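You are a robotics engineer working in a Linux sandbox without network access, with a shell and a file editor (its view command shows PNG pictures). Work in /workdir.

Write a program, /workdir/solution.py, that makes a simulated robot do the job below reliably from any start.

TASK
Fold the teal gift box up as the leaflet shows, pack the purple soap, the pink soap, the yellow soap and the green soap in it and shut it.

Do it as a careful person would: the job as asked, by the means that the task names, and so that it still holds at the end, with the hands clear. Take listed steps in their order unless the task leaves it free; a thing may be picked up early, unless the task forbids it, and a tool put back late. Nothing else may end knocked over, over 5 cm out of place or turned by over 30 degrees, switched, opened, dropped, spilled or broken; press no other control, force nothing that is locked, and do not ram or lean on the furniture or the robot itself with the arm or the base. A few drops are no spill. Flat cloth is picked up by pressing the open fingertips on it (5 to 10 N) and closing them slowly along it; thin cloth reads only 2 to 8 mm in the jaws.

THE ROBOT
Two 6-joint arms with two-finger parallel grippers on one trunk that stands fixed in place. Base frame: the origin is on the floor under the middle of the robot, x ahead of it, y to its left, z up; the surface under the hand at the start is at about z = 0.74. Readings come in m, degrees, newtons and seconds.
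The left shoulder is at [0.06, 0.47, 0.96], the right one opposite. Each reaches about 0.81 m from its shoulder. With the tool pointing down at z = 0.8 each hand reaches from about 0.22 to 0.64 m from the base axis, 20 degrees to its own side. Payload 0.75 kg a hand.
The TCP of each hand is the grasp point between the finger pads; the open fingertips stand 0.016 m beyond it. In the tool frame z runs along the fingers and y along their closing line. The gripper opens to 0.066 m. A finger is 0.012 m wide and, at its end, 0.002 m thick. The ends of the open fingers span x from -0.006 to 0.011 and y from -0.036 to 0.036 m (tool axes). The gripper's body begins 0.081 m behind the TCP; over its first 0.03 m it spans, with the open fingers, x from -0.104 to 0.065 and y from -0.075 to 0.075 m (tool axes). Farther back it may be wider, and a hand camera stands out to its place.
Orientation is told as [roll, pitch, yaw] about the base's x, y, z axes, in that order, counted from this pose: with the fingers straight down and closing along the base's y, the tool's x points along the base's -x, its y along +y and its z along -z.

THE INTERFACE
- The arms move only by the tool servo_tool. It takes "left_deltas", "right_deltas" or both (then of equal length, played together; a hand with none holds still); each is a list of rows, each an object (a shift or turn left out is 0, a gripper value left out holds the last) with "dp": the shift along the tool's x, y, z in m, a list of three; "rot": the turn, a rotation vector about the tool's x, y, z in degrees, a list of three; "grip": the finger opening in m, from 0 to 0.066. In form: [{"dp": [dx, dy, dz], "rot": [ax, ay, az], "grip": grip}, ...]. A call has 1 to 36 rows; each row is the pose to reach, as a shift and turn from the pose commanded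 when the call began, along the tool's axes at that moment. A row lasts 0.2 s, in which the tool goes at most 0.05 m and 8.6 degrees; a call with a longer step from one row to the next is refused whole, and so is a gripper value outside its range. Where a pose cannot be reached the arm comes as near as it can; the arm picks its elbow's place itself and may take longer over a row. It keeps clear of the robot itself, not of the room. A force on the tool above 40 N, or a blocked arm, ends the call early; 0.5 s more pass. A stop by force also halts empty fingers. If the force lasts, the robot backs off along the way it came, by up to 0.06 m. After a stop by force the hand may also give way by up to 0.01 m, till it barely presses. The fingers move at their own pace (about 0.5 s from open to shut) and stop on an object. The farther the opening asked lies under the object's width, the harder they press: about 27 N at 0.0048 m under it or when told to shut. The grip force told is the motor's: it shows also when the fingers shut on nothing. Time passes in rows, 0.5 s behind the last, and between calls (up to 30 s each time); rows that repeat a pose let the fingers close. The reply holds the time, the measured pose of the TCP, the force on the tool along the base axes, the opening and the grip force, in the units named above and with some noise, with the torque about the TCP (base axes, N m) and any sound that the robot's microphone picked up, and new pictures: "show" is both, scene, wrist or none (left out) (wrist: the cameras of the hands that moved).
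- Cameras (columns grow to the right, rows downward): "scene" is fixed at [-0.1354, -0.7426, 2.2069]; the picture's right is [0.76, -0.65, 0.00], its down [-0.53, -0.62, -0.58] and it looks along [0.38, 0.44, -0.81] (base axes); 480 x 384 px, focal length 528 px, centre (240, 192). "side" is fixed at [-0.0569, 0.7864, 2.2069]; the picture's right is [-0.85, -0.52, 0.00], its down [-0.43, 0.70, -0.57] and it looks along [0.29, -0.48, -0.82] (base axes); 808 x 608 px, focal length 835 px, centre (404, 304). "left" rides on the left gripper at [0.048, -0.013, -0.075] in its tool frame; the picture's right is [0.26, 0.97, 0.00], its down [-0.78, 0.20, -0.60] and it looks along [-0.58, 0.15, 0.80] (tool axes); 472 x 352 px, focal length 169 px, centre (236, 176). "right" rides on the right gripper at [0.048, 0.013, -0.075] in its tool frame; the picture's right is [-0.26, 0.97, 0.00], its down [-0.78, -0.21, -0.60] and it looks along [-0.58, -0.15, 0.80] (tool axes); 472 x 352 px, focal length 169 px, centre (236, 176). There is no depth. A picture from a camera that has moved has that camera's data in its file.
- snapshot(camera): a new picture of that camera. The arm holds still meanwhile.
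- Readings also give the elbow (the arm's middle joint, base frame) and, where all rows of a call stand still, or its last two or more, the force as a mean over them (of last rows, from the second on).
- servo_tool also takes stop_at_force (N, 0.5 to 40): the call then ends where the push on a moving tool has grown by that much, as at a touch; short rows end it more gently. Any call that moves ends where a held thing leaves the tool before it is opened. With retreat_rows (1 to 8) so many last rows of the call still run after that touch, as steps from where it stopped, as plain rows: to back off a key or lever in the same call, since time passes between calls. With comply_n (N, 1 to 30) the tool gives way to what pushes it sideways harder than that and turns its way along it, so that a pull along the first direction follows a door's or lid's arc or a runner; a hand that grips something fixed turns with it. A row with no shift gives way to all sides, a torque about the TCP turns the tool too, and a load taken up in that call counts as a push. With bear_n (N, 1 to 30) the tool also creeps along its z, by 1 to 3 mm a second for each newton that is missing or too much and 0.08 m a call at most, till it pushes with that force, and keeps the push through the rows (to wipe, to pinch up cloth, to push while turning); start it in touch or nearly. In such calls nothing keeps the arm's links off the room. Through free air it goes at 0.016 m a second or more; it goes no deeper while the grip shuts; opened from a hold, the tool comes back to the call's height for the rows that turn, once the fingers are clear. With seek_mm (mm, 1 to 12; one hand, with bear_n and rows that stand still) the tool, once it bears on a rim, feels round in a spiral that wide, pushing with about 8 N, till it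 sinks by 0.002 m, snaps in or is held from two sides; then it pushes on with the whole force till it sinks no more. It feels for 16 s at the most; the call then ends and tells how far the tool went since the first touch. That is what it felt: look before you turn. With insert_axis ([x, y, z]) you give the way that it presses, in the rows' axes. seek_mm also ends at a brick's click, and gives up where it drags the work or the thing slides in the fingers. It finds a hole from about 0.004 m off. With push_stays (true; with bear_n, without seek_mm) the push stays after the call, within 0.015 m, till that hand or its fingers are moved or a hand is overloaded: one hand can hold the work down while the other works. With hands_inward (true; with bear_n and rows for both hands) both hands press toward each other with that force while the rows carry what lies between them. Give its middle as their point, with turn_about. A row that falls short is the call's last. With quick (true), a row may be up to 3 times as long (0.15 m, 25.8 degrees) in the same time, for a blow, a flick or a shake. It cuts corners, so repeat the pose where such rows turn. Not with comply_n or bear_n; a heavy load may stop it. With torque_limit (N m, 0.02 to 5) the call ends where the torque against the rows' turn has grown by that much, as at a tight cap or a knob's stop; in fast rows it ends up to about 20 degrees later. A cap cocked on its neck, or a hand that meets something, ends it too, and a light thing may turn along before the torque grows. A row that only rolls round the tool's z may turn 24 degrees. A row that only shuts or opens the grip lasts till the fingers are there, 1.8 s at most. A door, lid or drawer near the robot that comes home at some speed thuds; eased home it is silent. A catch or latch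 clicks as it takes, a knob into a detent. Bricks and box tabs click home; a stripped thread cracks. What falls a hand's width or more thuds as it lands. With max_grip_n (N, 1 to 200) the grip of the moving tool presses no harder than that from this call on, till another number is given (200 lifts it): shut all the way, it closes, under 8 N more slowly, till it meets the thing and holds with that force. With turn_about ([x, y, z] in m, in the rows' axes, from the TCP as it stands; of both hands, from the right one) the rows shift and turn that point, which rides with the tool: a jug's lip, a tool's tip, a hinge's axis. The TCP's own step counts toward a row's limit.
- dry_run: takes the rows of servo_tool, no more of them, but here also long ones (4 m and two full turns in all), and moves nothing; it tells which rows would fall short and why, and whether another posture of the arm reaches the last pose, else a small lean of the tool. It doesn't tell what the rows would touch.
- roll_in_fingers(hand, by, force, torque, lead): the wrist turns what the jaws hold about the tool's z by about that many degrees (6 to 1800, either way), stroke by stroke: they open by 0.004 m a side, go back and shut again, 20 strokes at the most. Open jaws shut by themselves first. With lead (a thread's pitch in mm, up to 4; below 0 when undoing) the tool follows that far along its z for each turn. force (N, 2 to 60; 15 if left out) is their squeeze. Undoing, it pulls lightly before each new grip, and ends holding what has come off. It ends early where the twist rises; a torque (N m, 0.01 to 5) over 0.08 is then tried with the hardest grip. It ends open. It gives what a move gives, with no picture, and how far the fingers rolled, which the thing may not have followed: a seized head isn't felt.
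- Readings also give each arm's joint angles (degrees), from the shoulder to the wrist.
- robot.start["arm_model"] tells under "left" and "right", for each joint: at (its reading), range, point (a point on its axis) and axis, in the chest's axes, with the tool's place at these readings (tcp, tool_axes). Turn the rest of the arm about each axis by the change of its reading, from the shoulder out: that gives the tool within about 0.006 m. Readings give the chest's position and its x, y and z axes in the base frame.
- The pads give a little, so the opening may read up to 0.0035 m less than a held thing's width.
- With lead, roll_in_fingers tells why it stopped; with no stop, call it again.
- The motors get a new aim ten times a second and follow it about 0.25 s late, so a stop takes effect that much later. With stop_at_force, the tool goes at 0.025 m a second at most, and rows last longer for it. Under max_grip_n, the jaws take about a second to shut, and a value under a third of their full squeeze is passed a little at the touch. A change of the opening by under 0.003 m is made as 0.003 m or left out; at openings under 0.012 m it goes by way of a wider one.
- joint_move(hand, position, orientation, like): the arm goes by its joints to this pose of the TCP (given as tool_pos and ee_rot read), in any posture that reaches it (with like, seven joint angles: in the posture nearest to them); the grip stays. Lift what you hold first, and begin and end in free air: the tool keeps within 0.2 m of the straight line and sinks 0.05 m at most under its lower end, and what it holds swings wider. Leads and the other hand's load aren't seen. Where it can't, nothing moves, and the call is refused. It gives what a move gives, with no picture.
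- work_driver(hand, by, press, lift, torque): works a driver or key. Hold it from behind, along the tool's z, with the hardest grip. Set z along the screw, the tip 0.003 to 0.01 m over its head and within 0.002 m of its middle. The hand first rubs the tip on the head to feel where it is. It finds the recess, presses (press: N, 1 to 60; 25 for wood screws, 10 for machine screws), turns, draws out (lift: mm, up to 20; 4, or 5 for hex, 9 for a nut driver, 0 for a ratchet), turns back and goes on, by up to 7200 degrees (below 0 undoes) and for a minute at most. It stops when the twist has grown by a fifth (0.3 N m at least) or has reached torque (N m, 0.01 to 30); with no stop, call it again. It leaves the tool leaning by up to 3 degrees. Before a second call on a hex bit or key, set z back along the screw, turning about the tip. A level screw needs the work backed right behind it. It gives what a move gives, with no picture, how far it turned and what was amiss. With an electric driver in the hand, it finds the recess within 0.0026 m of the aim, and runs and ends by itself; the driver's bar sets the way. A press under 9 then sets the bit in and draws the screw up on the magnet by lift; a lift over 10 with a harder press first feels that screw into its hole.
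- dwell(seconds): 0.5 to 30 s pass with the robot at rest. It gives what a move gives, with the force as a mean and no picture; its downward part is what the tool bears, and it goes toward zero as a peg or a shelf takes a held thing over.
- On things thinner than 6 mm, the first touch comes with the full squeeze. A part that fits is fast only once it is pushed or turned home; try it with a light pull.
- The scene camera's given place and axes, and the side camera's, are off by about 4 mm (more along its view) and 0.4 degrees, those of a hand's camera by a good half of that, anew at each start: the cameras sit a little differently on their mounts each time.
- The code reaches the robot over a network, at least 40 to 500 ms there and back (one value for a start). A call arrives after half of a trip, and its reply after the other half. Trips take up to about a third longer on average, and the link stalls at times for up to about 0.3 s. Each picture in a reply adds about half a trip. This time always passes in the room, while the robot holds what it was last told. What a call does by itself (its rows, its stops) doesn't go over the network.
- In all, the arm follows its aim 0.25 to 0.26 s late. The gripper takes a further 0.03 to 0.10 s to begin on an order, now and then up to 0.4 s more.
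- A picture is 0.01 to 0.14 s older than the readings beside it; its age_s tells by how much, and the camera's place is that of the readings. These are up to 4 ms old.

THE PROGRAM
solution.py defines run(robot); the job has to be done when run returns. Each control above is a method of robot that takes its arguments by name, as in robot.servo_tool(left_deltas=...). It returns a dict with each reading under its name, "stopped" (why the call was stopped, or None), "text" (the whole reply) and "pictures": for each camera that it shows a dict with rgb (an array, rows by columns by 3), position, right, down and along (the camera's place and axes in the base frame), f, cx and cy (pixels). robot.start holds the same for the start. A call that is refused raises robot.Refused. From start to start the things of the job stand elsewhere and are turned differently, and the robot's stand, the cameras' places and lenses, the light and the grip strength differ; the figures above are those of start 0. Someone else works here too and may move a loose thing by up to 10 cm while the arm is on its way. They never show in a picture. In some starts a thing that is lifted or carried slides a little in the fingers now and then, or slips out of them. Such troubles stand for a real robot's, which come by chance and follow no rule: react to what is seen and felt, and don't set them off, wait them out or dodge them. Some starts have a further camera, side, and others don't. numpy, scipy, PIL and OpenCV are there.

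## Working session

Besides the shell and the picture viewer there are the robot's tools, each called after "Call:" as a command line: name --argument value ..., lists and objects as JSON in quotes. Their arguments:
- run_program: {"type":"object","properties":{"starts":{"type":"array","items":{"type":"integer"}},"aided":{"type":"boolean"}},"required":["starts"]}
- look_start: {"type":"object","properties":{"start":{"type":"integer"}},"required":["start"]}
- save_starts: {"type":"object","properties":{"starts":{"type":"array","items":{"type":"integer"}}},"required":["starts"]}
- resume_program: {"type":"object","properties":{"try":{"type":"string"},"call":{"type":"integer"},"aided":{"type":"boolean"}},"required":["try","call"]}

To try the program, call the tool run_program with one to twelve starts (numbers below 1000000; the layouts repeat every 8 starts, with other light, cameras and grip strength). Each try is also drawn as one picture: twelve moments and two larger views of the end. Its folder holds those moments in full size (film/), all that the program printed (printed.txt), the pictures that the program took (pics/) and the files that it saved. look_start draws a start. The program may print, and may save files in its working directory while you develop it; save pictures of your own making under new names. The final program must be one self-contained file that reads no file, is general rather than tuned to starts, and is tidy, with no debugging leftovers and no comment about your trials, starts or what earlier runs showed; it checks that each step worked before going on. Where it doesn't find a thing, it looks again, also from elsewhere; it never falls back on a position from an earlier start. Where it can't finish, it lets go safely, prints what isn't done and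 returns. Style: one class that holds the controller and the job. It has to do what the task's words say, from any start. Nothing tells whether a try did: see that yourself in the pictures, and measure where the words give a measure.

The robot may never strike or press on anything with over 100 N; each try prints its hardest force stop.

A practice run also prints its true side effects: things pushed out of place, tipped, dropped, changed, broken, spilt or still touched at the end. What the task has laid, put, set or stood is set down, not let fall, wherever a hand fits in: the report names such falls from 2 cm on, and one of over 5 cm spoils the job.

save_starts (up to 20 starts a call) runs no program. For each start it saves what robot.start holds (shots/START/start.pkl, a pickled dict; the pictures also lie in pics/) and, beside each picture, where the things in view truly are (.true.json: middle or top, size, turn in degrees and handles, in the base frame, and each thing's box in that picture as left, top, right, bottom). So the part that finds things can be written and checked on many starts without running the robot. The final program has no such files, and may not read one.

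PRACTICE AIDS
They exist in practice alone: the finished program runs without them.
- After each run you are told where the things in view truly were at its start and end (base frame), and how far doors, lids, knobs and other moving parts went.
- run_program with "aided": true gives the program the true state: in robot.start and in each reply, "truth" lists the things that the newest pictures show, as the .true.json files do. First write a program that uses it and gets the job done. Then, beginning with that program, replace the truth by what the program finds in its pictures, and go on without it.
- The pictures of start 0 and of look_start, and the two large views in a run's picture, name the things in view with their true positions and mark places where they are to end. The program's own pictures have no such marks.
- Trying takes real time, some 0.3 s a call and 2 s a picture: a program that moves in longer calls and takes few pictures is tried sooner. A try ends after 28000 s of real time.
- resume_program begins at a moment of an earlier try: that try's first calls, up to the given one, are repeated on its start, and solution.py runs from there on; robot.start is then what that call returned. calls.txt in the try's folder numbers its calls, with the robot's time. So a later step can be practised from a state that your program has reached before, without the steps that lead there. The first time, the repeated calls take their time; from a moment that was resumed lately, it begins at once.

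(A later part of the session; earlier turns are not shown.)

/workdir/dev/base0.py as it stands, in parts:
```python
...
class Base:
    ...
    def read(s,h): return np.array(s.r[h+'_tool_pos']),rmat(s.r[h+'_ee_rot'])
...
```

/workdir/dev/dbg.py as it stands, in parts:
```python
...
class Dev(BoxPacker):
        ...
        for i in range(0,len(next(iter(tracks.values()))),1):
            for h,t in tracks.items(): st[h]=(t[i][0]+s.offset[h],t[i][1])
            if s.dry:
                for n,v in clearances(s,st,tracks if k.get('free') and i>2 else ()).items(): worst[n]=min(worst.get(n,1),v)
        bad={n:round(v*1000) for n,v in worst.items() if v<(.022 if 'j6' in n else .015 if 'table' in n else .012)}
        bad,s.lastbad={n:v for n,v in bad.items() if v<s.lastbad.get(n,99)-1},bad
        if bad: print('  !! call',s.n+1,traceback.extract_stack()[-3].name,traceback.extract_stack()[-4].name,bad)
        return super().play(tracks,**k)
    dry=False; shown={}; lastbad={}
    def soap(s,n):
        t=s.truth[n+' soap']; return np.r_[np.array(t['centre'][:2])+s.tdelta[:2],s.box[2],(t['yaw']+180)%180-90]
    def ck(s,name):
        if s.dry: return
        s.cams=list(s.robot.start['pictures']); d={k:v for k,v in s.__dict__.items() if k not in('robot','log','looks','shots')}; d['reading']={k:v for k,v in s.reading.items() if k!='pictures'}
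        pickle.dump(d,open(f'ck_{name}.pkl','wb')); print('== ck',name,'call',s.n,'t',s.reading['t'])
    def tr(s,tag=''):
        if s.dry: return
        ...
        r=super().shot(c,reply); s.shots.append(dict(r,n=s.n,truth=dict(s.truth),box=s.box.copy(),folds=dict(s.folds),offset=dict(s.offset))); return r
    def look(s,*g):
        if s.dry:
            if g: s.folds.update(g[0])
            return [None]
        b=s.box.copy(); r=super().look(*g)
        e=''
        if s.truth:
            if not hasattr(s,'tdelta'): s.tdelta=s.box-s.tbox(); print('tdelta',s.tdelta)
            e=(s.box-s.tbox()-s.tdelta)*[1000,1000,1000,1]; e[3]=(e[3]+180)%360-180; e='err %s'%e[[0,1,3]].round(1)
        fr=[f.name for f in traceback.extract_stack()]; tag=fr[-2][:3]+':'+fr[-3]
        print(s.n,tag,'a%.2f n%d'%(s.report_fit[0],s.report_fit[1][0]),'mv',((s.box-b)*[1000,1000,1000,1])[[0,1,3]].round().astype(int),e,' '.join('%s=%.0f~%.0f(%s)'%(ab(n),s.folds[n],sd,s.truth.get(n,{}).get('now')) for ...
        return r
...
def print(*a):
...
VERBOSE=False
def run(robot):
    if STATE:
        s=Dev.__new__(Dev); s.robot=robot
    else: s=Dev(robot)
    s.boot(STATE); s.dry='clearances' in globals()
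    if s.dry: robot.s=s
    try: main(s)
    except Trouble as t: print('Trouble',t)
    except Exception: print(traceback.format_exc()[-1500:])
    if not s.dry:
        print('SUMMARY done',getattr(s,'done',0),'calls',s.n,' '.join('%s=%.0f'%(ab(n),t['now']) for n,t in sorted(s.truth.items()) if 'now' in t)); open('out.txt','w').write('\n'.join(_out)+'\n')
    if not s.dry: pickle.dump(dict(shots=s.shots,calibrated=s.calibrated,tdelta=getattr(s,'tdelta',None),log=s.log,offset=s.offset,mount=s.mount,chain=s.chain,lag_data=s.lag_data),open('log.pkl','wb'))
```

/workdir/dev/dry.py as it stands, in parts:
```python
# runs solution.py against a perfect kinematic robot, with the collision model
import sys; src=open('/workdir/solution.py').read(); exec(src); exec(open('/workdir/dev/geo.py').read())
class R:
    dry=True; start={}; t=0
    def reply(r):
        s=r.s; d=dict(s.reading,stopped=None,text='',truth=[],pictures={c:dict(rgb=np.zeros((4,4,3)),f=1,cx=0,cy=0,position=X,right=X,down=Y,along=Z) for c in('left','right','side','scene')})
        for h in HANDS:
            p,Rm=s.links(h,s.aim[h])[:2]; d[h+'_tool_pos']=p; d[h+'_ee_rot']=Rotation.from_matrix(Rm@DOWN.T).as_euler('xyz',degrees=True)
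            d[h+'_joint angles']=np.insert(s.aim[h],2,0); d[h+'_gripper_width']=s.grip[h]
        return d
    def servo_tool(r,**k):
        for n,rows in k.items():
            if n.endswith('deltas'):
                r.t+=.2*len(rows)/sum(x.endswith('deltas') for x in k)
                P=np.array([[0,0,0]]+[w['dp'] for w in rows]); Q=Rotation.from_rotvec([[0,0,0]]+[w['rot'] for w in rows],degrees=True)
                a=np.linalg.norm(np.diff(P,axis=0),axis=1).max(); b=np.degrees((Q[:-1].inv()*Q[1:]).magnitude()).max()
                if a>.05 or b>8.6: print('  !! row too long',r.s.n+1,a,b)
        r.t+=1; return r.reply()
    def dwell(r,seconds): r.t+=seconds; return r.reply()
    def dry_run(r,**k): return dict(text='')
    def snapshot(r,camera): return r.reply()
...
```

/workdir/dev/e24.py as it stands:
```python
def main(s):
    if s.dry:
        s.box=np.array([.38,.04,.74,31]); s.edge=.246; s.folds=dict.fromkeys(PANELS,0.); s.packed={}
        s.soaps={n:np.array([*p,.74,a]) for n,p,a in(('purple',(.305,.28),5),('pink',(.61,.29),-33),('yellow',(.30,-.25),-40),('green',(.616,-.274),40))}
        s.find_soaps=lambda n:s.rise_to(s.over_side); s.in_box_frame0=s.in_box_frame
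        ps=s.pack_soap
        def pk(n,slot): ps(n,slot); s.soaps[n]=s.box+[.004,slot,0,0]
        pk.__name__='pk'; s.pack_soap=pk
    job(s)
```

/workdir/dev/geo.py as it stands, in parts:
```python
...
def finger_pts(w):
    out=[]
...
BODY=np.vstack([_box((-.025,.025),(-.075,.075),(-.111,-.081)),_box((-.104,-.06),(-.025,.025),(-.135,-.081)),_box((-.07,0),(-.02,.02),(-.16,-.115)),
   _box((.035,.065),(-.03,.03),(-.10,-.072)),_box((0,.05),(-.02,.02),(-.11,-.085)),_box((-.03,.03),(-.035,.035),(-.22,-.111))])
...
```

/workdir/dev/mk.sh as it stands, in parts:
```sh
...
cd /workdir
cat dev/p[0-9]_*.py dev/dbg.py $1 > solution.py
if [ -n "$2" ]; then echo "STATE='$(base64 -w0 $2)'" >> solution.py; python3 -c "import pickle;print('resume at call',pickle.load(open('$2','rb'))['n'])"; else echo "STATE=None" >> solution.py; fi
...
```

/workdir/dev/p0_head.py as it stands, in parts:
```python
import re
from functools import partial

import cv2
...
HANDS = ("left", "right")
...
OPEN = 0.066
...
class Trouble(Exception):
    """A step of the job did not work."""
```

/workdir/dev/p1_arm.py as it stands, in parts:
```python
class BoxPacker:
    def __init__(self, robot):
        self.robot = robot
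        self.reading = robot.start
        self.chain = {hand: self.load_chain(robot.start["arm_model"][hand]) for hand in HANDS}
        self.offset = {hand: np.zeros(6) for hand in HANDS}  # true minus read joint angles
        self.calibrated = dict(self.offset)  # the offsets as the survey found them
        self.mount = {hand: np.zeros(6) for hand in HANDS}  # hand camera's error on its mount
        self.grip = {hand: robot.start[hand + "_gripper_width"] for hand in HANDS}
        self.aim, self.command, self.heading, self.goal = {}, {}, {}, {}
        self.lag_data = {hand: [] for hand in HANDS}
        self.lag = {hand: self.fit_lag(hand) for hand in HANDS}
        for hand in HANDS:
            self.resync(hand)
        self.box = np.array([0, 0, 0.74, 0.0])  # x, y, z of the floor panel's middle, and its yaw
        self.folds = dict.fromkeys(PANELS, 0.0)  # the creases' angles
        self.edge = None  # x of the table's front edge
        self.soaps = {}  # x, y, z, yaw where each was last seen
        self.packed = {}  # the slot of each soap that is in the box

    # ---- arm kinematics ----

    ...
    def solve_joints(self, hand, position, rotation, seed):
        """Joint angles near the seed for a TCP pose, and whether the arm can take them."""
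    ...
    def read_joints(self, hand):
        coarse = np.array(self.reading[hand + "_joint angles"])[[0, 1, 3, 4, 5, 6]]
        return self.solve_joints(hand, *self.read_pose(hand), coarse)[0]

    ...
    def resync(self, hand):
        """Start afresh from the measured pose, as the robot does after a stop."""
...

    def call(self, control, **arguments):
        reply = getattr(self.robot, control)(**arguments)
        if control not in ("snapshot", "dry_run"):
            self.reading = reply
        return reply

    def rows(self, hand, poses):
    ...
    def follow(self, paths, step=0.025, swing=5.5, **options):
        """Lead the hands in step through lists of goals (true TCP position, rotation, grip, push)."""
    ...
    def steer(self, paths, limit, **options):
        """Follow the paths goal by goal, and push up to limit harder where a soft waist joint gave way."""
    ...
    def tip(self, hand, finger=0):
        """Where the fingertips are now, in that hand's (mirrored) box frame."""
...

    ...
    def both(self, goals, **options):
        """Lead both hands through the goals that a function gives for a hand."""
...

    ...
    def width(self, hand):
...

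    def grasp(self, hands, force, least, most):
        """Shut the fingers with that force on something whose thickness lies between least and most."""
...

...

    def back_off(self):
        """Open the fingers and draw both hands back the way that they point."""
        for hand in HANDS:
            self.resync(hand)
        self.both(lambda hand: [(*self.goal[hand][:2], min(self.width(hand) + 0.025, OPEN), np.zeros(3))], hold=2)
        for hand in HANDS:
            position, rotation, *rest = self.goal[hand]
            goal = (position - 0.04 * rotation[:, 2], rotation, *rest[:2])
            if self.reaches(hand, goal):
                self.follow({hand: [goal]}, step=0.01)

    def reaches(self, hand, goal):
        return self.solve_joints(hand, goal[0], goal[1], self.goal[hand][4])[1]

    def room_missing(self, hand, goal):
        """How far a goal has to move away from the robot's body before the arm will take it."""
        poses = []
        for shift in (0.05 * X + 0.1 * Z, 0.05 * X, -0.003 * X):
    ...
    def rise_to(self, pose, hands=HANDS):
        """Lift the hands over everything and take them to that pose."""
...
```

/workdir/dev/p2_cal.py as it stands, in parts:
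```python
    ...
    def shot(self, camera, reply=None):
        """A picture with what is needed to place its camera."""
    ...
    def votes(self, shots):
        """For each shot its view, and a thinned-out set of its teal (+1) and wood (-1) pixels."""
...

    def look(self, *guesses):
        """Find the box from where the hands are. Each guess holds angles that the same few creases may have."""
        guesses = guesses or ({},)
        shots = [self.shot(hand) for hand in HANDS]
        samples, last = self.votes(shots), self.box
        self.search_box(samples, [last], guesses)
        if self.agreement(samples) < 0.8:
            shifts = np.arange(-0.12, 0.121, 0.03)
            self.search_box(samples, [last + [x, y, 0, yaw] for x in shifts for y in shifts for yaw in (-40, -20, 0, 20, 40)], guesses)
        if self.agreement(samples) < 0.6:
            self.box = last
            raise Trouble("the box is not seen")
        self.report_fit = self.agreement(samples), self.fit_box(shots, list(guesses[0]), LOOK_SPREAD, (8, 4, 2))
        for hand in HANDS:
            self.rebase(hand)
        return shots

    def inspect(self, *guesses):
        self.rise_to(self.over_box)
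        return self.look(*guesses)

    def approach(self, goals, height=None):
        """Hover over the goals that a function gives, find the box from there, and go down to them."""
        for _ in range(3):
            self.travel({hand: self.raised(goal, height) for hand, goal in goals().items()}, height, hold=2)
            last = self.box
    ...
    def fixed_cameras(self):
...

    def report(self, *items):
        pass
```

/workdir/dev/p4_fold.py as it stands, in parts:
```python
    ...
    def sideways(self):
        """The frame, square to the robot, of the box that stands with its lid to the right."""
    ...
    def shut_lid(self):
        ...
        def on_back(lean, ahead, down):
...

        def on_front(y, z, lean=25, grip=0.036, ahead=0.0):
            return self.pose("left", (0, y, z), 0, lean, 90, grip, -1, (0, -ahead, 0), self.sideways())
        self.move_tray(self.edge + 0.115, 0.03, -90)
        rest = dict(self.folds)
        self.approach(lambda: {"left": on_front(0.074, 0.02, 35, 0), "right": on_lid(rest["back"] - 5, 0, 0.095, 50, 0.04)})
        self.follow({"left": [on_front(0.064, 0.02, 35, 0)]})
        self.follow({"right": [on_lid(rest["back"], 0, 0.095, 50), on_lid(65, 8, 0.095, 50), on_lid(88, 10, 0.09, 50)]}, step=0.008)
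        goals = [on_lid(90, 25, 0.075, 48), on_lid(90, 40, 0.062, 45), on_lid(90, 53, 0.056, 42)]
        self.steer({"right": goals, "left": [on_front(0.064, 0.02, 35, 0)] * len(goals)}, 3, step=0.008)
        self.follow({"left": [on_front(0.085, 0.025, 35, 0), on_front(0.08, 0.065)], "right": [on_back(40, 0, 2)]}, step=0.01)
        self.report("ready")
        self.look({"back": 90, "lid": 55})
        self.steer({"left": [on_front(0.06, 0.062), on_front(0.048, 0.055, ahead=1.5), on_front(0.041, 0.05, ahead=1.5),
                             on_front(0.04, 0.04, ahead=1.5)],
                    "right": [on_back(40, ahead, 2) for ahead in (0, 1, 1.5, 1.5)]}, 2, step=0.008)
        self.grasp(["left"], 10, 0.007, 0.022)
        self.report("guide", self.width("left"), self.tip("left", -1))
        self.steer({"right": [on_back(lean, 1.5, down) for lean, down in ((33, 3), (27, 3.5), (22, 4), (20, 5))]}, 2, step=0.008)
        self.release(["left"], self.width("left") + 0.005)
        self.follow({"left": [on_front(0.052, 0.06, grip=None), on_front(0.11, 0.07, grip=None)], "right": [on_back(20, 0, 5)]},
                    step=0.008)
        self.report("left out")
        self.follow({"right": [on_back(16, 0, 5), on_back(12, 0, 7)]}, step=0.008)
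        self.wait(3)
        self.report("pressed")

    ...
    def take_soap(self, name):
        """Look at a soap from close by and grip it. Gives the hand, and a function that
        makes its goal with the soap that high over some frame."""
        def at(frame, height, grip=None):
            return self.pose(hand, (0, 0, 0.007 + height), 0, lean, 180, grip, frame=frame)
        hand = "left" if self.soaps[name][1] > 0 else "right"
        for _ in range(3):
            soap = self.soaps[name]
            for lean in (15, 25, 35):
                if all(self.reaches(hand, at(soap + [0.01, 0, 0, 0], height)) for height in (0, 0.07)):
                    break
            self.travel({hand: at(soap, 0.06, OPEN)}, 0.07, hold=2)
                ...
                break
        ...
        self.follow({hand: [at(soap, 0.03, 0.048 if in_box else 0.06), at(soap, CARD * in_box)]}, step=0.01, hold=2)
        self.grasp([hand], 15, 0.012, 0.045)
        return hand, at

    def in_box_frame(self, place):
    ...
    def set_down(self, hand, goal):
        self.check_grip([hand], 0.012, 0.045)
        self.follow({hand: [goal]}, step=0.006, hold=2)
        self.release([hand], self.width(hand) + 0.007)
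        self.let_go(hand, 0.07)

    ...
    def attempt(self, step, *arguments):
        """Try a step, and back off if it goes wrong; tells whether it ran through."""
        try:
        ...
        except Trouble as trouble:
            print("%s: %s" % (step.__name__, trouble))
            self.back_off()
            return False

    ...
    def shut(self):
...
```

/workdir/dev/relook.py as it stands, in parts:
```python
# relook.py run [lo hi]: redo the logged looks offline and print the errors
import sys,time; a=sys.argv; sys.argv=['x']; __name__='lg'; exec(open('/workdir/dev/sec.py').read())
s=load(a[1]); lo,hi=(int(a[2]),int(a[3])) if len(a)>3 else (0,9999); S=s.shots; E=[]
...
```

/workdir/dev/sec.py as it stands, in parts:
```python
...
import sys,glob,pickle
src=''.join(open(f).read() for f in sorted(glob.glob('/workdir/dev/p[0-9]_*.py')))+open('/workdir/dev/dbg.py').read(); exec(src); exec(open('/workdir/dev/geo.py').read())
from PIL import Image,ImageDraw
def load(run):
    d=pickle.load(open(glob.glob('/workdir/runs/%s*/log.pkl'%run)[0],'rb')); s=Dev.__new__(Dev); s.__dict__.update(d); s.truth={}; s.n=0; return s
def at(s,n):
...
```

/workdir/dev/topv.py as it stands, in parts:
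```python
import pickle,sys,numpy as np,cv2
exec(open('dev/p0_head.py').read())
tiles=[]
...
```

```bash
cd /workdir && python3 - <<'E'
p='dev/p4_fold.py'; t=open(p).read()
t=t.replace('''        def on_front(y, z, lean=25, grip=0.036, ahead=0.0):
            return self.pose("left", (0, y, z), 0, lean, 90, grip, -1, (0, -ahead, 0), self.sideways())''','''        def on_front(y, z, lean=25, grip=0.036, ahead=0.0):
            return self.pose("left", (0, y, z), 0, lean, 90, grip, 0, (0, -ahead, 0), self.sideways())''')
t=t.replace("on_front(0.08, 0.065)]","on_front(0.096, 0.058)]")
t=t.replace('''[on_front(0.06, 0.062), on_front(0.048, 0.055, ahead=1.5), on_front(0.041, 0.05, ahead=1.5),
                             on_front(0.04, 0.04, ahead=1.5)],''','''[on_front(0.076, 0.055), on_front(0.065, 0.048, ahead=1.2), on_front(0.058, 0.043, ahead=1.2),
                             on_front(0.057, 0.033, ahead=1)],''')
t=t.replace('''        self.steer({"right": [on_back(lean, 1.5, down) for lean, down in ((33, 3), (27, 3.5), (22, 4), (20, 5))]}, 2, step=0.008)
''','''        self.steer({"left": [on_front(0.056, 0.033, lean, 0, 1) for lean in (27, 33, 38, 38)],
                    "right": [on_back(lean, 1.5, down) for lean, down in ((33, 3), (27, 3.5), (22, 4), (20, 5))]}, 2, step=0.008)
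''')
t=t.replace('''[on_front(0.052, 0.06, grip=None), on_front(0.11, 0.07, grip=None)], "right": [on_back(20, 0, 5)]},
                    step=0.008)''','''[on_front(0.066, 0.055, 38, None), on_front(0.12, 0.07, 38, None)], "right": [on_back(20, 0, 5)]},
                    step=0.008)''')
t=t.replace('''        self.grasp([hand], 15, 0.012, 0.045)
        return hand, at''','''        self.grasp([hand], 15, 0.012, 0.045)
        self.carrier = hand
        return hand, at''')
t=t.replace('''        self.follow({hand: [goal]}, step=0.006, hold=2)
''','''        self.follow({hand: [goal]}, step=0.006, hold=2)
        self.carrier = None
''')
t=t.replace('''            print("%s: %s" % (step.__name__, trouble))
            self.back_off()
''','''            print("%s: %s" % (step.__name__.replace("_", " "), trouble))
            self.back_off()
''')
t+='''
    def work(self):
        stages = self.stages()
        for number, (_, stage) in enumerate(stages):
            try:
                stage()
            except Trouble as trouble:
                print("Giving up: %s. Not done: %s." % (trouble, ", ".join(name for name, _ in stages[number:])))
                self.back_off()
                self.attempt(self.rise_to, self.over_box)
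                return
        print("The box is folded, packed and shut.")
'''
open(p,'w').write(t)

p='dev/p1_arm.py'; t=open(p).read()
t=t.replace('''        reply = getattr(self.robot, control)(**arguments)
''','''        try:
            reply = getattr(self.robot, control)(**arguments)
        except self.robot.Refused as refusal:
            raise Trouble("the robot refused a move: %s" % refusal) from refusal
''')
old=t[t.index("    def back_off(self):"):t.index("    def reaches(self")]
new='''    def back_off(self):
        """Set down what is carried, open the fingers and draw both hands back the way that they point."""
        def draw(hand, shift, **options):
            position, rotation, grip = self.goal[hand][:3]
            with suppress(Trouble):
                self.follow({hand: [(position + shift, rotation, grip, np.zeros(3))]}, step=0.01, **options)
        for hand in HANDS:
            self.resync(hand)
        if self.carrier and self.width(self.carrier) > 0.012:
            draw(self.carrier, (0.008 - self.tip(self.carrier)[2]) * Z, stop_at_force=12)
        self.carrier = None
        with suppress(Trouble):
            self.both(lambda hand: [(*self.goal[hand][:2], min(self.width(hand) + 0.025, OPEN), np.zeros(3))], hold=2)
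        for hand in HANDS:
            draw(hand, -0.04 * self.goal[hand][1][:, 2])

'''
t=t.replace(old,new)
open(p,'w').write(t)
p='dev/p0_head.py'; t=open(p).read()
t=t.replace("import re\nfrom functools","import re\nfrom contextlib import suppress\nfrom functools")
t=t.replace("        self.packed = {}  # the slot of each soap that is in the box\n","        self.packed = {}  # the slot of each soap that is in the box\n        self.carrier = None  # the hand that holds a soap\n")
open(p,'w').write(t)

p='dev/p2_cal.py'; t=open(p).read()
t=t.replace('''    def look(self, *guesses):''','''    def look(self, *guesses, helpers=()):''')
t=t.replace("samples, last = self.votes(shots), self.box","samples, last = self.votes(shots + [self.shot(camera) for camera in helpers]), self.box")
t=t.replace('''    def inspect(self, *guesses):
        self.rise_to(self.over_box)
        return self.look(*guesses)
''','''    def inspect(self, *guesses):
        """Find the box from above; failing that, from the sides and with the help of the fixed cameras."""
        for pose, helpers in ((self.over_box, ()), (self.over_side, self.fixed_cameras()), (self.over_box, self.fixed_cameras())):
            if self.attempt(self.rise_to, pose):
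                with suppress(Trouble):
                    return self.look(*guesses, helpers=helpers)
        raise Trouble("the box is not seen")
''')
open(p,'w').write(t)
p='dev/dbg.py'; t=open(p).read()
t=t.replace("def look(s,*g):","def look(s,*g,**k):").replace("super().look(*g)","super().look(*g,**k)").replace("    dry=False; shown={}","    carrier=None; dry=False; shown={}")
open(p,'w').write(t)
E
cat > dev/final.py <<'E'
# builds the final program (no reports) as /workdir/solution.py
import glob,re
t=''.join(open(f).read() for f in sorted(glob.glob('/workdir/dev/p[0-9]_*.py')))
t=t.replace('\n    def report(self, *items):\n        pass\n','')
t=re.sub(r'self\.report_fit = self\.agreement\(samples\), ','',t)
t=re.sub(r'(?m)^ *self\.report\w*[ (].*\n','',t)
t=re.sub(r'(?m)^.*# dev\n','',t)
t+='\n\ndef run(robot):\n    BoxPacker(robot).work()\n'
open('/workdir/solution.py','w').write(t); compile(t,'solution.py','exec'); print(len(t.split('\n')),'lines', 'report' in t)
E
sed -i 's/^class R:/class R:\n    Refused=KeyError/' dev/dry.py; python3 dev/final.py; dev/mk.sh dev/e24.py runs/004_start5/ck_cal.pkl && python3 dev/dry.py | tail -5; dev/mk.sh dev/full.py
```

```text
1353 lines False
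resume at call 8
  !! call 278 steer shut_lid {'right body/lid': 1}
  !! call 279 steer shut_lid {'right body/left wing': 2}
  !! call 280 shut_lid attempt {'right body/tuck': 2}
  !! call 294 rise_to attempt {'right finger/lid': 7}
dry: calls 294 time 941
```

Call:
run_program --starts '[0,1,2,3]' --aided true

```text
start 0: the program ran to its end; ended at 247 s after 125 calls; force stops 4, the hardest at 44 N; side effects: none; picture: runs/063_start0/film.png
truly, at the start (base frame, m): teal gift box middle [0.388, -0.002, 0.741], turned -101.0 degrees; purple soap middle [0.404, 0.27, 0.749], turned -46.0 degrees; teal gift box inside top [0.389, -0.002, 0.743], turned -101.0 degrees; pink soap middle [0.604, 0.185, 0.749], turned -60.0 degrees; yellow soap middle [0.395, -0.284, 0.749], turned -68.0 degrees; green soap middle [0.506, -0.23, 0.749], turned -107.0 degrees; teal gift box right back ear middle [0.441, -0.146, 0.741], turned to 0.0 degrees (shut 90.0, open 0.0); teal gift box right side middle [0.363, -0.131, 0.741], turned to 0.0 degrees (shut 90.0, open 0.0); teal gift box right lid wing middle [0.519, -0.151, 0.741], turned to 0.0 degrees (shut 90.0, open 0.0); teal gift box right front ear middle [0.283, -0.116, 0.741], turned to 0.0 degrees (shut 90.0, open 0.0); teal gift box back wall middle [0.466, -0.017, 0.741], turned to -0.0 degrees (shut 90.0, open 0.0); teal gift box left front ear middle [0.333, 0.143, 0.741], turned to 0.0 degrees (shut 90.0, open 0.0); teal gift box left side middle [0.413, 0.128, 0.741], turned to 0.0 degrees (shut 90.0, open 0.0); teal gift box lid middle [0.539, -0.031, 0.741], turned to -0.0 degrees (shut 90.0, open 0.0); teal gift box front wall middle [0.309, 0.013, 0.741], turned to -0.0 degrees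 (shut 90.0, open 0.0); teal gift box wall top middle [0.286, 0.018, 0.741], turned to -0.0 degrees (shut 90.0, open 0.0)
truly, at the end (base frame, m): teal gift box middle [0.294, 0.009, 0.742], turned -92.0 degrees; purple soap middle [0.404, 0.27, 0.749], turned -46.0 degrees; teal gift box inside top [0.295, 0.008, 0.743], turned -92.0 degrees; pink soap middle [0.555, 0.249, 0.749], turned -89.0 degrees; yellow soap middle [0.395, -0.284, 0.749], turned -68.0 degrees; green soap middle [0.515, -0.25, 0.749], turned -90.0 degrees; teal gift box left back ear middle [0.378, 0.137, 0.742], turned to 0.0 degrees (shut 90.0, open 0.0); teal gift box right back ear middle [0.368, -0.126, 0.742], turned to 0.0 degrees (shut 90.0, open 0.0); teal gift box right lid wing middle [0.446, -0.119, 0.742], turned to 0.0 degrees (shut 90.0, open 0.0); teal gift box left lid wing middle [0.455, 0.124, 0.742], turned to 0.0 degrees (shut 90.0, open 0.0); teal gift box left side middle [0.299, 0.141, 0.742], turned to 0.2 degrees (shut 90.0, open 0.0); teal gift box right side middle [0.289, -0.124, 0.742], turned to 0.1 degrees (shut 90.0, open 0.0); teal gift box left front ear middle [0.217, 0.143, 0.742], turned to 0.0 degrees (shut 90.0, open 0.0); teal gift box back wall middle [0.373, 0.005, 0.742], turned to 0.0 degrees (shut 90.0, open 0.0); teal gift box right front ear middle [0.207, -0.12, 0.742], turned to 0.0 degrees (shut 90.0, open 0.0); teal gift box lid middle [0.448, 0.003, 0.742], turned to -0.0 degrees (shut 90.0, open 0.0)
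truly, parts that move: teal gift box right back ear turns from 90 (shut) to 0 (open) degrees: 0 at the start, 0 to 0 on the way, 0 at the end; teal gift box right side turns from 90 (shut) to 0 (open) degrees: 0 at the start, -0.1 to 0.1 on the way, 0.1 at the end; teal gift box right lid wing turns from 90 (shut) to 0 (open) degrees: 0 at the start, 0 to 0 on the way, 0 at the end; teal gift box right front ear turns from 90 (shut) to 0 (open) degrees: 0 at the start, 0 to 0 on the way, 0 at the end; teal gift box back wall turns from 90 (shut) to 0 (open) degrees: -0 at the start, -0.1 to -0 on the way, 0 at the end; teal gift box left front ear turns from 90 (shut) to 0 (open) degrees: 0 at the start, 0 to 0 on the way, 0 at the end; teal gift box left side turns from 90 (shut) to 0 (open) degrees: 0 at the start, 0 to 0.2 on the way, 0.2 at the end; teal gift box lid turns from 90 (shut) to 0 (open) degrees: -0 at the start, -0 to 0.1 on the way, -0 at the end
park soap: the left hand cannot reach [0.573 0.152 0.826]
park soap: the left hand cannot reach [0.573 0.152 0.826]
start side: the arm was stopped: stopped in row 8 (left hand): the force on the tool passed its limit at 43 N (the readings are from after the stop); 
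start side: the arm was stopped: stopped in row 8 (left hand): the force on the tool passed its limit at 43 N (the readings are from after the stop); 
start side: the arm was stopped: stopped in row 8 (left hand): the force on the tool passed its limit at 41 N (the readings are from after the stop); 
start side: the arm was stopped: stopped in row 8 (left hand): the force on the tool passed its limit at 44 N (the readings are from after the stop); 
Trouble the left side and the left front ear does not stay folded
SUMMARY done 1 calls 125 back=0 front=-0 inner=-0 lbe=0 lfe=0 ls=0 lw=0 lid=-0 rbe=0 rfe=0 rs=0 rw=0 top=-0 tuck=0

start 1: the program ran to its end; ended at 602 s after 250 calls; force stops 5, the hardest at 40 N; side effects: none; picture: runs/063_start1/film.png
truly, at the start (base frame, m): teal gift box middle [0.38, 0.002, 0.741], turned -94.0 degrees; purple soap middle [0.305, 0.281, 0.749], turned -85.0 degrees; teal gift box inside top [0.382, 0.001, 0.743], turned -94.0 degrees; pink soap middle [0.574, 0.206, 0.749], turned -94.0 degrees; yellow soap middle [0.306, -0.218, 0.749], turned -99.0 degrees; green soap middle [0.549, -0.213, 0.749], turned -49.0 degrees; teal gift box right side middle [0.371, -0.13, 0.741], turned to 0.0 degrees (shut 90.0, open 0.0); teal gift box right front ear middle [0.29, -0.124, 0.741], turned to 0.0 degrees (shut 90.0, open 0.0); teal gift box right back ear middle [0.45, -0.136, 0.741], turned to 0.0 degrees (shut 90.0, open 0.0); teal gift box front wall middle [0.301, 0.007, 0.741], turned to -0.0 degrees (shut 90.0, open 0.0); teal gift box wall top middle [0.277, 0.009, 0.741], turned to -0.0 degrees (shut 90.0, open 0.0); teal gift box inner wall middle [0.254, 0.011, 0.741], turned to -0.0 degrees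 (shut 90.0, open 0.0); teal gift box back wall middle [0.46, -0.004, 0.741], turned to -0.0 degrees (shut 90.0, open 0.0); teal gift box right lid wing middle [0.528, -0.131, 0.741], turned to 0.0 degrees (shut 90.0, open 0.0); teal gift box left front ear middle [0.309, 0.139, 0.741], turned to 0.0 degrees (shut 90.0, open 0.0); teal gift box left side middle [0.39, 0.133, 0.741], turned to 0.0 degrees (shut 90.0, open 0.0)
truly, at the end (base frame, m): teal gift box middle [0.327, -0.004, 0.742], turned -92.0 degrees; purple soap middle [0.305, 0.281, 0.749], turned -85.0 degrees; teal gift box inside top [0.329, -0.004, 0.743], turned -92.0 degrees; pink soap middle [0.56, 0.244, 0.749], turned -91.0 degrees; yellow soap middle [0.312, -0.252, 0.749], turned -92.0 degrees; green soap middle [0.55, -0.256, 0.749], turned -91.0 degrees; teal gift box right back ear middle [0.381, -0.099, 0.767], turned to 85.8 degrees (shut 90.0, open 0.0); teal gift box left back ear middle [0.388, 0.088, 0.767], turned to 84.8 degrees (shut 90.0, open 0.0); teal gift box left side middle [0.331, 0.112, 0.762], turned to 76.9 degrees (shut 90.0, open 0.0); teal gift box right side middle [0.323, -0.12, 0.762], turned to 75.8 degrees (shut 90.0, open 0.0); teal gift box left front ear middle [0.272, 0.089, 0.767], turned to 83.6 degrees (shut 90.0, open 0.0); teal gift box right lid wing middle [0.48, -0.131, 0.742], turned to 0.4 degrees (shut 90.0, open 0.0); teal gift box right front ear middle [0.266, -0.093, 0.768], turned to 84.5 degrees (shut 90.0, open 0.0); teal gift box left lid wing middle [0.488, 0.113, 0.742], turned to 0.5 degrees (shut 90.0, open 0.0); teal gift box back wall middle [0.407, -0.006, 0.742], turned to 0.0 degrees (shut 90.0, open 0.0); teal gift box lid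 middle [0.481, -0.009, 0.742], turned to -0.1 degrees (shut 90.0, open 0.0)
truly, parts that move: teal gift box right side turns from 90 (shut) to 0 (open) degrees: 0 at the start, 0 to 127.8 on the way, 75.8 at the end; teal gift box right front ear turns from 90 (shut) to 0 (open) degrees: 0 at the start, 0 to 142.6 on the way, 84.5 at the end; teal gift box right back ear turns from 90 (shut) to 0 (open) degrees: 0 at the start, 0 to 144.9 on the way, 85.8 at the end; teal gift box front wall turns from 90 (shut) to 0 (open) degrees: -0 at the start, -11.8 to 0.2 on the way, 0.2 at the end; teal gift box wall top turns from 90 (shut) to 0 (open) degrees: -0 at the start, -0 to -0 on the way, -0 at the end; teal gift box inner wall turns from 90 (shut) to 0 (open) degrees: -0 at the start, -0 to -0 on the way, -0 at the end; teal gift box back wall turns from 90 (shut) to 0 (open) degrees: -0 at the start, -0 to 0.4 on the way, 0 at the end; teal gift box right lid wing turns from 90 (shut) to 0 (open) degrees: 0 at the start, 0 to 0.4 on the way, 0.4 at the end
start side: the arm was stopped: stopped in row 6 (right hand): the force on the tool passed its limit at 40 N (the readings are from after the stop) 
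raise front: the arm was stopped: stopped in row 9 (right hand): the force on the tool passed its limit at 40 N (the readings are from after the stop)
raise front: the arm was stopped: stopped in row 8 (right hand): the force on the tool passed its limit at 40 N (the readings are from after the stop)
raise front: the arm was stopped: stopped in row 8 (right hand): the force on the tool passed its limit at 40 N (the readings are from after the stop)
raise front: the arm was stopped: stopped in row 9 (right hand): the force on the tool passed its limit at 40 N (the readings are from after the stop)
Trouble the front does not stay folded
SUMMARY done 3 calls 250 back=0 front=0 inner=-0 lbe=85 lfe=84 ls=77 lw=0 lid=-0 rbe=86 rfe=84 rs=76 rw=0 top=-0 tuck=0

start 2: the program ran to its end; ended at 328 s after 153 calls; force stops 4, the hardest at 40 N; side effects: none; picture: runs/063_start2/film.png
truly, at the start (base frame, m): teal gift box middle [0.395, 0.04, 0.741], turned -89.0 degrees; purple soap middle [0.426, 0.257, 0.749], turned -124.0 degrees; teal gift box inside top [0.397, 0.04, 0.743], turned -89.0 degrees; pink soap middle [0.587, 0.273, 0.749], turned -65.0 degrees; yellow soap middle [0.304, -0.189, 0.749], turned -130.0 degrees; green soap middle [0.476, -0.22, 0.749], turned -68.0 degrees; teal gift box left side middle [0.392, 0.172, 0.741], turned to 0.0 degrees (shut 90.0, open 0.0); teal gift box left front ear middle [0.311, 0.17, 0.741], turned to 0.0 degrees (shut 90.0, open 0.0); teal gift box left back ear middle [0.471, 0.173, 0.741], turned to 0.0 degrees (shut 90.0, open 0.0); teal gift box right front ear middle [0.317, -0.094, 0.741], turned to 0.0 degrees (shut 90.0, open 0.0); teal gift box right side middle [0.399,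 -0.093, 0.741], turned to 0.0 degrees (shut 90.0, open 0.0); teal gift box front wall middle [0.316, 0.038, 0.741], turned to -0.0 degrees (shut 90.0, open 0.0); teal gift box wall top middle [0.292, 0.037, 0.741], turned to -0.0 degrees (shut 90.0, open 0.0); teal gift box left lid wing middle [0.549, 0.165, 0.741], turned to 0.0 degrees (shut 90.0, open 0.0); teal gift box inner wall middle [0.268, 0.037, 0.741], turned to -0.0 degrees (shut 90.0, open 0.0); teal gift box back wall middle [0.475, 0.041, 0.741], turned to -0.0 degrees (shut 90.0, open 0.0)
truly, at the end (base frame, m): teal gift box middle [0.304, 0.007, 0.742], turned -92.0 degrees; purple soap middle [0.426, 0.257, 0.749], turned -124.0 degrees; teal gift box inside top [0.305, 0.007, 0.743], turned -92.0 degrees; pink soap middle [0.587, 0.273, 0.749], turned -65.0 degrees; yellow soap middle [0.312, -0.248, 0.749], turned -89.0 degrees; green soap middle [0.476, -0.248, 0.749], turned -91.0 degrees; teal gift box left back ear middle [0.386, 0.12, 0.761], turned to 0.0 degrees (shut 90.0, open 0.0); teal gift box right back ear middle [0.379, -0.111, 0.761], turned to 0.0 degrees (shut 90.0, open 0.0); teal gift box left side middle [0.307, 0.123, 0.762], turned to 78.4 degrees (shut 90.0, open 0.0); teal gift box right side middle [0.3, -0.109, 0.762], turned to 77.5 degrees (shut 90.0, open 0.0); teal gift box right lid wing middle [0.456, -0.12, 0.742], turned to 0.0 degrees (shut 90.0, open 0.0); teal gift box left lid wing middle [0.464, 0.124, 0.742], turned to 0.0 degrees (shut 90.0, open 0.0); teal gift box left front ear middle [0.226, 0.123, 0.762], turned to 5.1 degrees (shut 90.0, open 0.0); teal gift box right front ear middle [0.219, -0.101, 0.763], turned to 11.8 degrees (shut 90.0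, open 0.0); teal gift box back wall middle [0.383, 0.005, 0.742], turned to -0.0 degrees (shut 90.0, open 0.0); teal gift box lid middle [0.458, 0.002, 0.742], turned to 0.0 degrees (shut 90.0, open 0.0)
truly, parts that move: teal gift box left side turns from 90 (shut) to 0 (open) degrees: 0 at the start, 0 to 132.7 on the way, 78.4 at the end; teal gift box left front ear turns from 90 (shut) to 0 (open) degrees: 0 at the start, 0 to 21.1 on the way, 5.1 at the end; teal gift box left back ear turns from 90 (shut) to 0 (open) degrees: 0 at the start, 0 to 0 on the way, 0 at the end; teal gift box right front ear turns from 90 (shut) to 0 (open) degrees: 0 at the start, 0 to 37 on the way, 11.8 at the end; teal gift box right side turns from 90 (shut) to 0 (open) degrees: 0 at the start, 0 to 131.3 on the way, 77.5 at the end; teal gift box front wall turns from 90 (shut) to 0 (open) degrees: -0 at the start, -6.9 to -0 on the way, -0.6 at the end; teal gift box wall top turns from 90 (shut) to 0 (open) degrees: -0 at the start, -0 to -0 on the way, -0 at the end; teal gift box left lid wing turns from 90 (shut) to 0 (open) degrees: 0 at the start, 0 to 0 on the way, 0 at the end
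fold ears: the arm was stopped: stopped in row 9 (right hand): the force on the tool passed its limit at 40 N (the readings are from after the stop); 
fold ears: the arm was stopped: stopped in row 8 (left hand): the force on the tool passed its limit at 40 N (the readings are from after the stop); t
fold ears: the arm was stopped: stopped in row 8 (right hand): the force on the tool passed its limit at 40 N (the readings are from after the stop); 
fold ears: the arm was stopped: stopped in row 8 (right hand): the force on the tool passed its limit at 40 N (the readings are from after the stop); 
Trouble the left front ear and the right back ear does not stay folded
SUMMARY done 2 calls 153 back=-0 front=-1 inner=-0 lbe=0 lfe=5 ls=78 lw=0 lid=0 rbe=0 rfe=12 rs=78 rw=0 top=-0

start 3: the program ran to its end; ended at 1086 s after 474 calls; force stops 1, the hardest at 41 N; side effects: none; picture: runs/063_start3/film.png
truly, at the start (base frame, m): teal gift box middle [0.385, -0.019, 0.741], turned -95.0 degrees; purple soap middle [0.331, 0.287, 0.749], turned -66.0 degrees; teal gift box inside top [0.387, -0.019, 0.743], turned -95.0 degrees; pink soap middle [0.508, 0.283, 0.749], turned -134.0 degrees; yellow soap middle [0.298, -0.246, 0.749], turned -104.0 degrees; green soap middle [0.415, -0.236, 0.749], turned -58.0 degrees; teal gift box right side middle [0.373, -0.15, 0.741], turned to 0.0 degrees (shut 90.0, open 0.0); teal gift box right back ear middle [0.451, -0.157, 0.741], turned to 0.0 degrees (shut 90.0, open 0.0); teal gift box right front ear middle [0.292, -0.142, 0.741], turned to 0.0 degrees (shut 90.0, open 0.0); teal gift box right lid wing middle [0.53, -0.155, 0.741], turned to 0.0 degrees (shut 90.0, open 0.0); teal gift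 box back wall middle [0.464, -0.026, 0.741], turned to -0.0 degrees (shut 90.0, open 0.0); teal gift box front wall middle [0.305, -0.011, 0.741], turned to -0.0 degrees (shut 90.0, open 0.0); teal gift box left front ear middle [0.316, 0.12, 0.741], turned to 0.0 degrees (shut 90.0, open 0.0); teal gift box wall top middle [0.282, -0.009, 0.741], turned to -0.0 degrees (shut 90.0, open 0.0); teal gift box left side middle [0.397, 0.113, 0.741], turned to 0.0 degrees (shut 90.0, open 0.0); teal gift box inner wall middle [0.258, -0.007, 0.741], turned to -0.0 degrees (shut 90.0, open 0.0)
truly, at the end (base frame, m): teal gift box middle [0.373, 0.036, 0.741], turned -179.0 degrees; purple soap middle [0.447, 0.04, 0.752], turned -178.0 degrees; teal gift box inside top [0.373, 0.034, 0.743], turned -179.0 degrees; pink soap middle [0.398, 0.037, 0.752], turned -178.0 degrees; yellow soap middle [0.3, 0.037, 0.752], turned -179.0 degrees; green soap middle [0.346, 0.039, 0.752], turned -177.0 degrees; teal gift box wall top middle [0.372, 0.092, 0.783], turned to 82.3 degrees (shut 90.0, open 0.0); teal gift box lid flap middle [0.372, 0.084, 0.773], turned to 88.8 degrees (shut 90.0, open 0.0); teal gift box front wall middle [0.372, 0.095, 0.762], turned to 89.3 degrees (shut 90.0, open 0.0); teal gift box inner wall middle [0.372, 0.088, 0.763], turned to 96.6 degrees (shut 90.0, open 0.0); teal gift box left front ear middle [0.458, 0.094, 0.762], turned to 89.5 degrees (shut 90.0, open 0.0); teal gift box lid middle [0.373, 0.029, 0.786], turned to 89.7 degrees (shut 90.0, open 0.0); teal gift box right front ear middle [0.286, 0.09, 0.762], turned to 89.5 degrees (shut 90.0, open 0.0); teal gift box back wall middle [0.375, -0.024, 0.762], turned to 86.6 degrees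 (shut 90.0, open 0.0); teal gift box left lid wing middle [0.481, 0.035, 0.771], turned to 87.3 degrees (shut 90.0, open 0.0); teal gift box left side middle [0.485, 0.039, 0.762], turned to 89.6 degrees (shut 90.0, open 0.0)
truly, parts that move: teal gift box right side turns from 90 (shut) to 0 (open) degrees: 0 at the start, 0 to 128.7 on the way, 89.6 at the end; teal gift box right back ear turns from 90 (shut) to 0 (open) degrees: 0 at the start, -0.2 to 141.2 on the way, 92.3 at the end; teal gift box right front ear turns from 90 (shut) to 0 (open) degrees: 0 at the start, 0 to 143 on the way, 89.5 at the end; teal gift box right lid wing turns from 90 (shut) to 0 (open) degrees: 0 at the start, 0 to 165.2 on the way, 98.8 at the end; teal gift box back wall turns from 90 (shut) to 0 (open) degrees: -0 at the start, -2.8 to 90.7 on the way, 86.6 at the end; teal gift box front wall turns from 90 (shut) to 0 (open) degrees: -0 at the start, -2.7 to 92.6 on the way, 89.3 at the end; teal gift box left front ear turns from 90 (shut) to 0 (open) degrees: 0 at the start, 0 to 136.7 on the way, 89.5 at the end; teal gift box wall top turns from 90 (shut) to 0 (open) degrees: -0 at the start, -0.9 to 94 on the way, 82.3 at the end
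lock front: the arm was stopped: stopped in row 3 (left hand): the force on the tool passed its limit at 41 N (the readings are from after the stop); 
SUMMARY done 9 calls 474 back=87 front=89 inner=97 lbe=93 lfe=90 ls=90 lw=87 lid=90 rbe=92 rfe=90 rs=90 rw=99 top=82 tuck=89
```

```bash
cd /workdir && cat > dev/stops.py <<'E'
# stops.py run: where the arms were at each stop
import sys; a=sys.argv; sys.argv=['x']; __name__='lg'; exec(open('/workdir/dev/sec.py').read())
for f in sorted(glob.glob('/workdir/runs/%s*/log.pkl'%a[1])):
    s=load(f.split('/')[-2])
    for l in s.log:
        r=l['r']
        if r.get('stopped'):
            at(s,l['n']); h='left' if 'left hand' in r['stopped'] else 'right'
            print(f.split('/')[-2],l['n'],re.sub(r'the force on the tool passed its limit at|\(the read.*|stopped in','',r['stopped'])[:70],np.round(r[h+'_joint angles']).astype(int)[[0,1,3,4,5,6]],'tip',(s.tip(h)*1000).round().astype(int),'f1',(s.tip(h,1)*1000).round().astype(int),'box',s.box.round(3)[[0,1,3]])
E
python3 dev/stops.py 063; for i in 0 1 2 3; do grep -E "tdelta|edge|finger at|radius" runs/063_start$i/out.txt; done; grep -B3 -A3 "cannot reach" runs/063_start0/out.txt | cut -c1-150
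```

```text
063_start0 74  row 8 (left hand):  43 N  [ 41  31 127  69  47 -54] tip [-93 139  17] f1 [-82 159  -6] box [ 0.298  0.003 -1.914]
063_start0 89  row 8 (left hand):  43 N  [ 39  30 128  69  48 -56] tip [-88 144  19] f1 [-77 164  -4] box [ 0.295  0.005 -1.907]
063_start0 104  row 8 (left hand):  41 N  [ 39  30 128  69  47 -57] tip [-87 143  18] f1 [-76 163  -5] box [ 0.292  0.007 -2.108]
063_start0 119  row 8 (left hand):  44 N  [ 39  30 128  68  48 -56] tip [-85 143  18] f1 [-75 163  -5] box [ 0.291  0.009 -2.214]
063_start1 118  row 6 (right hand):  40 N  [ 41  20 132  73  50 -55] tip [-96 149  64] f1 [-83 167  41] box [ 0.291  0.003 -1.328]
063_start1 211  row 9 (right hand):  40 N  [ 50  35 101  11  39  44] tip [ 4 99  5] f1 [  3 124   1] box [ 0.319  0.001 -1.021]
063_start1 222  row 8 (right hand):  40 N  [ 50  34 102  10  40  46] tip [  4 113   4] f1 [  2 137   0] box [ 0.319  0.001 -1.021]
063_start1 233  row 8 (right hand):  40 N  [ 50  34 102  11  39  44] tip [  3 107   4] f1 [  2 132   0] box [ 0.319  0.001 -1.021]
063_start1 244  row 9 (right hand):  40 N  [ 50  35 101  11  40  45] tip [  5 105   4] f1 [  4 129   0] box [ 0.319  0.001 -1.021]
063_start2 114  row 9 (right hand):  40 N  [ 54  34 103  10  38  55] tip [  3 104   5] f1 [  2 128   1] box [ 0.303  0.005 -1.754]
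063_start2 125  row 8 (left hand):  40 N  [ 51  32 106  10  38  45] tip [  2 118   4] f1 [  0 143   0] box [ 0.303  0.005 -1.754]
063_start2 136  row 8 (right hand):  40 N  [ 54  33 104  10  38  54] tip [  1 106   5] f1 [  0 131   1] box [ 0.303  0.005 -1.754]
063_start2 147  row 8 (right hand):  40 N  [ 54  33 104  10  38  55] tip [  2 109   4] f1 [  1 134   1] box [ 0.303  0.005 -1.754]
063_start3 182  row 3 (left hand):  41 N  [ 62  31 104 -23  19 -10] tip [-81  33  43] f1 [-62  36  50] box [ 0.405 -0.004 -6.78 ]
11 edge 0.2423440398044514
tdelta [-0.0054  0.0005  0.0018 -0.0779] true edge 0.24778884227439057
67 finger at -0.07938112921476012 0.006
82 finger at -0.07580362743672073 0.008
97 finger at -0.0726888900545524 0.007
112 finger at -0.07357549087816442 0.006
11 edge 0.24104765935892825
tdelta [-0.0077  0.0045  0.0014  1.0085] true edge 0.24872496052187454
62 finger at -0.08154193726958694 0.0
76 finger at -0.08413484012898506 0.0
90 finger at -0.08523132817067577 0.0
114 finger at -0.0815806519790798 0.0
126 finger at -0.07724483740002572 0.004
11 edge 0.24822296176977504
tdelta [-0.0005 -0.002   0.0002  0.0756] true edge 0.24867720466419885
51 finger at -0.08138822461206655 0.0
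65 finger at -0.08369042751631864 0.0
11 edge 0.24180439181616603
tdelta [-0.0055  0.0029  0.0007  0.658 ] true edge 0.24727310926606733
40 finger at -0.0789794924807177 0.0
54 finger at -0.08000626665377977 0.0
146 radius 0.051313854552017236 0.006
14 yellow 0.36 [ 0.389  -0.28    0.7418 21.75  ] err [-1  4  0]
14 green 0.56 [  0.504   -0.225    0.7418 -17.25  ] err [3 5 0]
16 pink 0.58 [ 0.577   0.159   0.7418 61.5   ] err [-22 -26  32]
park soap: the left hand cannot reach [0.573 0.152 0.826]
22 yellow 0.34 [ 0.39   -0.282   0.7418 27.    ] err [0 2 5]
24 pink 0.71 [ 0.5765  0.1585  0.7418 60.    ] err [-22 -27  30]
park soap: the left hand cannot reach [0.573 0.152 0.826]
30 yellow 0.36 [ 0.387  -0.3095  0.7418 66.    ] err [ -3 -26  44]
32 pink 0.73 [ 0.602   0.184   0.7418 29.25  ] err [ 3 -1 -1]
41 yellow 0.34 [ 0.393  -0.285   0.7418 36.    ] err [ 3 -1 14]
```

```bash
cd /workdir
cat dev/e25.py; cat > dev/q.py <<'E'
import sys; a=sys.argv; sys.argv=['x']; __name__='lg'; exec(open('/workdir/dev/sec.py').read())
s=load('063_start0'); at(s,66); s.grip={h:.066 for h in HANDS}; s.box=np.array([0,0,.74,0.])
F0=finger_pts(.066); A0=np.vstack([F0,BODY])
def ev(lean,toward,roll,d,grip=.066,finger=1):
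    g=s.pose('left',(.21,.15,-d),toward-90+roll,lean,toward,grip,finger)
    A=g[0]+A0@g[1].T+[0,0,.008]
    dz=np.maximum(A[:,2]-.83,0); m=dz<.019
    xmin=.21+(.16+np.sqrt(.019**2-dz[m]**2)-A[m,0]).max()
    F=g[0]+np.vstack([finger_pts(grip),BODY])@g[1].T; need=F[F[:,2]<.741,0].max()-.21
    q=s.solve_joints('left',g[0],g[1],np.array([40,30,127,70,47,-55.]))
    return xmin,need,q[0][4],q[1]
for t in(45,55,65,75,90): print(t,np.round(ev(45,t,0,.01),4))
for d in(.005,.009):
  R=[]
  for lean in(20,25,30,35,40,45,50,55):
    for t in range(-30,100,10):
        for roll in range(-60,61,15):
            x,n,j,ok=ev(lean,t,roll,d)
            if ok and abs(j)>22: R.append((round((.245-n-x)*1000,1),lean,t,roll,round(x*1000),round(n*1000),round(j)))
  R.sort(reverse=True); print(d); print(*R[:14],sep='\n'); print([r for r in R if r[3]==0][:6])
E
python3 dev/q.py
```

```text
VERBOSE=True
def main(s):
    s.both(lambda h:[s.over_box(h)],free=True)
    def ok(h,g):
        o,A=s.command[h]; mid=(g[0]+[.04,0,.1],g[1])
        rows=[{"dp":(A.T@(p-o)).tolist(),"rot":np.degrees(to_vector(A.T@R)).tolist(),"grip":.066} for p,R in (mid,g[:2])]
        r=s.robot.dry_run(**{h+'_deltas':rows}); s.txt=r['text']
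        return 'short' not in r['text'] or 'no row' in r['text'].lower()
    print(ok('left',s.scoop('left',.3,.15,0,65,frame=s.table())),s.txt[:200]); print(ok('left',s.scoop('left',.15,.15,0,65,frame=s.table())),s.txt[:200])
    for h in HANDS:
      for name,f in [('sc%d l%d z%g'%(t,l,z),lambda x,t=t,z=z,l=l:s.pose(h,(x,.14,z),t-90,l,t,OPEN,1,frame=s.table())) for t,l,z in((65,45,-.01),(65,45,.02),(55,45,-.01),(45,45,-.01),(90,45,0))]+[('ear',lambda x:s.pose(h,(x,.115,.018),-180,0,0,.04,frame=s.table())),('hold',lambda x:s.pose(h,(x,0,0),-90,25,90,.05,frame=s.table()))]:
        lo,hi=.17,.27
        for _ in range(6):
            m=(lo+hi)/2
            if ok(h,f(m)): hi=m
            else: lo=m
        print(h,name,round(hi,4))
    try: s.survey()
    except Trouble as t: print(t)
    s.find_soaps(list(SOAP_HUES)); s.inspect()
    for h in HANDS:
        g=s.scoop(h,.217,.14,-.01,65,frame=s.table()); q=s.solve_joints(h,g[0],g[1],s.goal[h][4])[0]; p,R=s.links(h,q-s.offset[h])[:2]; print(h,'cmd-true',(p-g[0])*1000,np.degrees(to_vector(R@g[1].T)))
45 [ 0.2169  0.0288 50.3274  1.    ]
55 [ 0.2153  0.0266 45.6583  1.    ]
65 [ 0.2244  0.0237 41.7685  1.    ]
75 [ 0.2324  0.02   38.9805  1.    ]
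90 [ 0.2425  0.0133 37.162   1.    ]
0.005Traceback (most recent call last):
  File "/workdir/dev/q.py", line 20, in <module>
    R.sort(reverse=True); print(d); print(*R[:14],sep='\n'); print([r for r in R if r[3]==0][:6])
                                    ~~~~~^^^^^^^^^^^^^^^^^^
TypeError: print() got an unexpected keyword argument 'sep'
```

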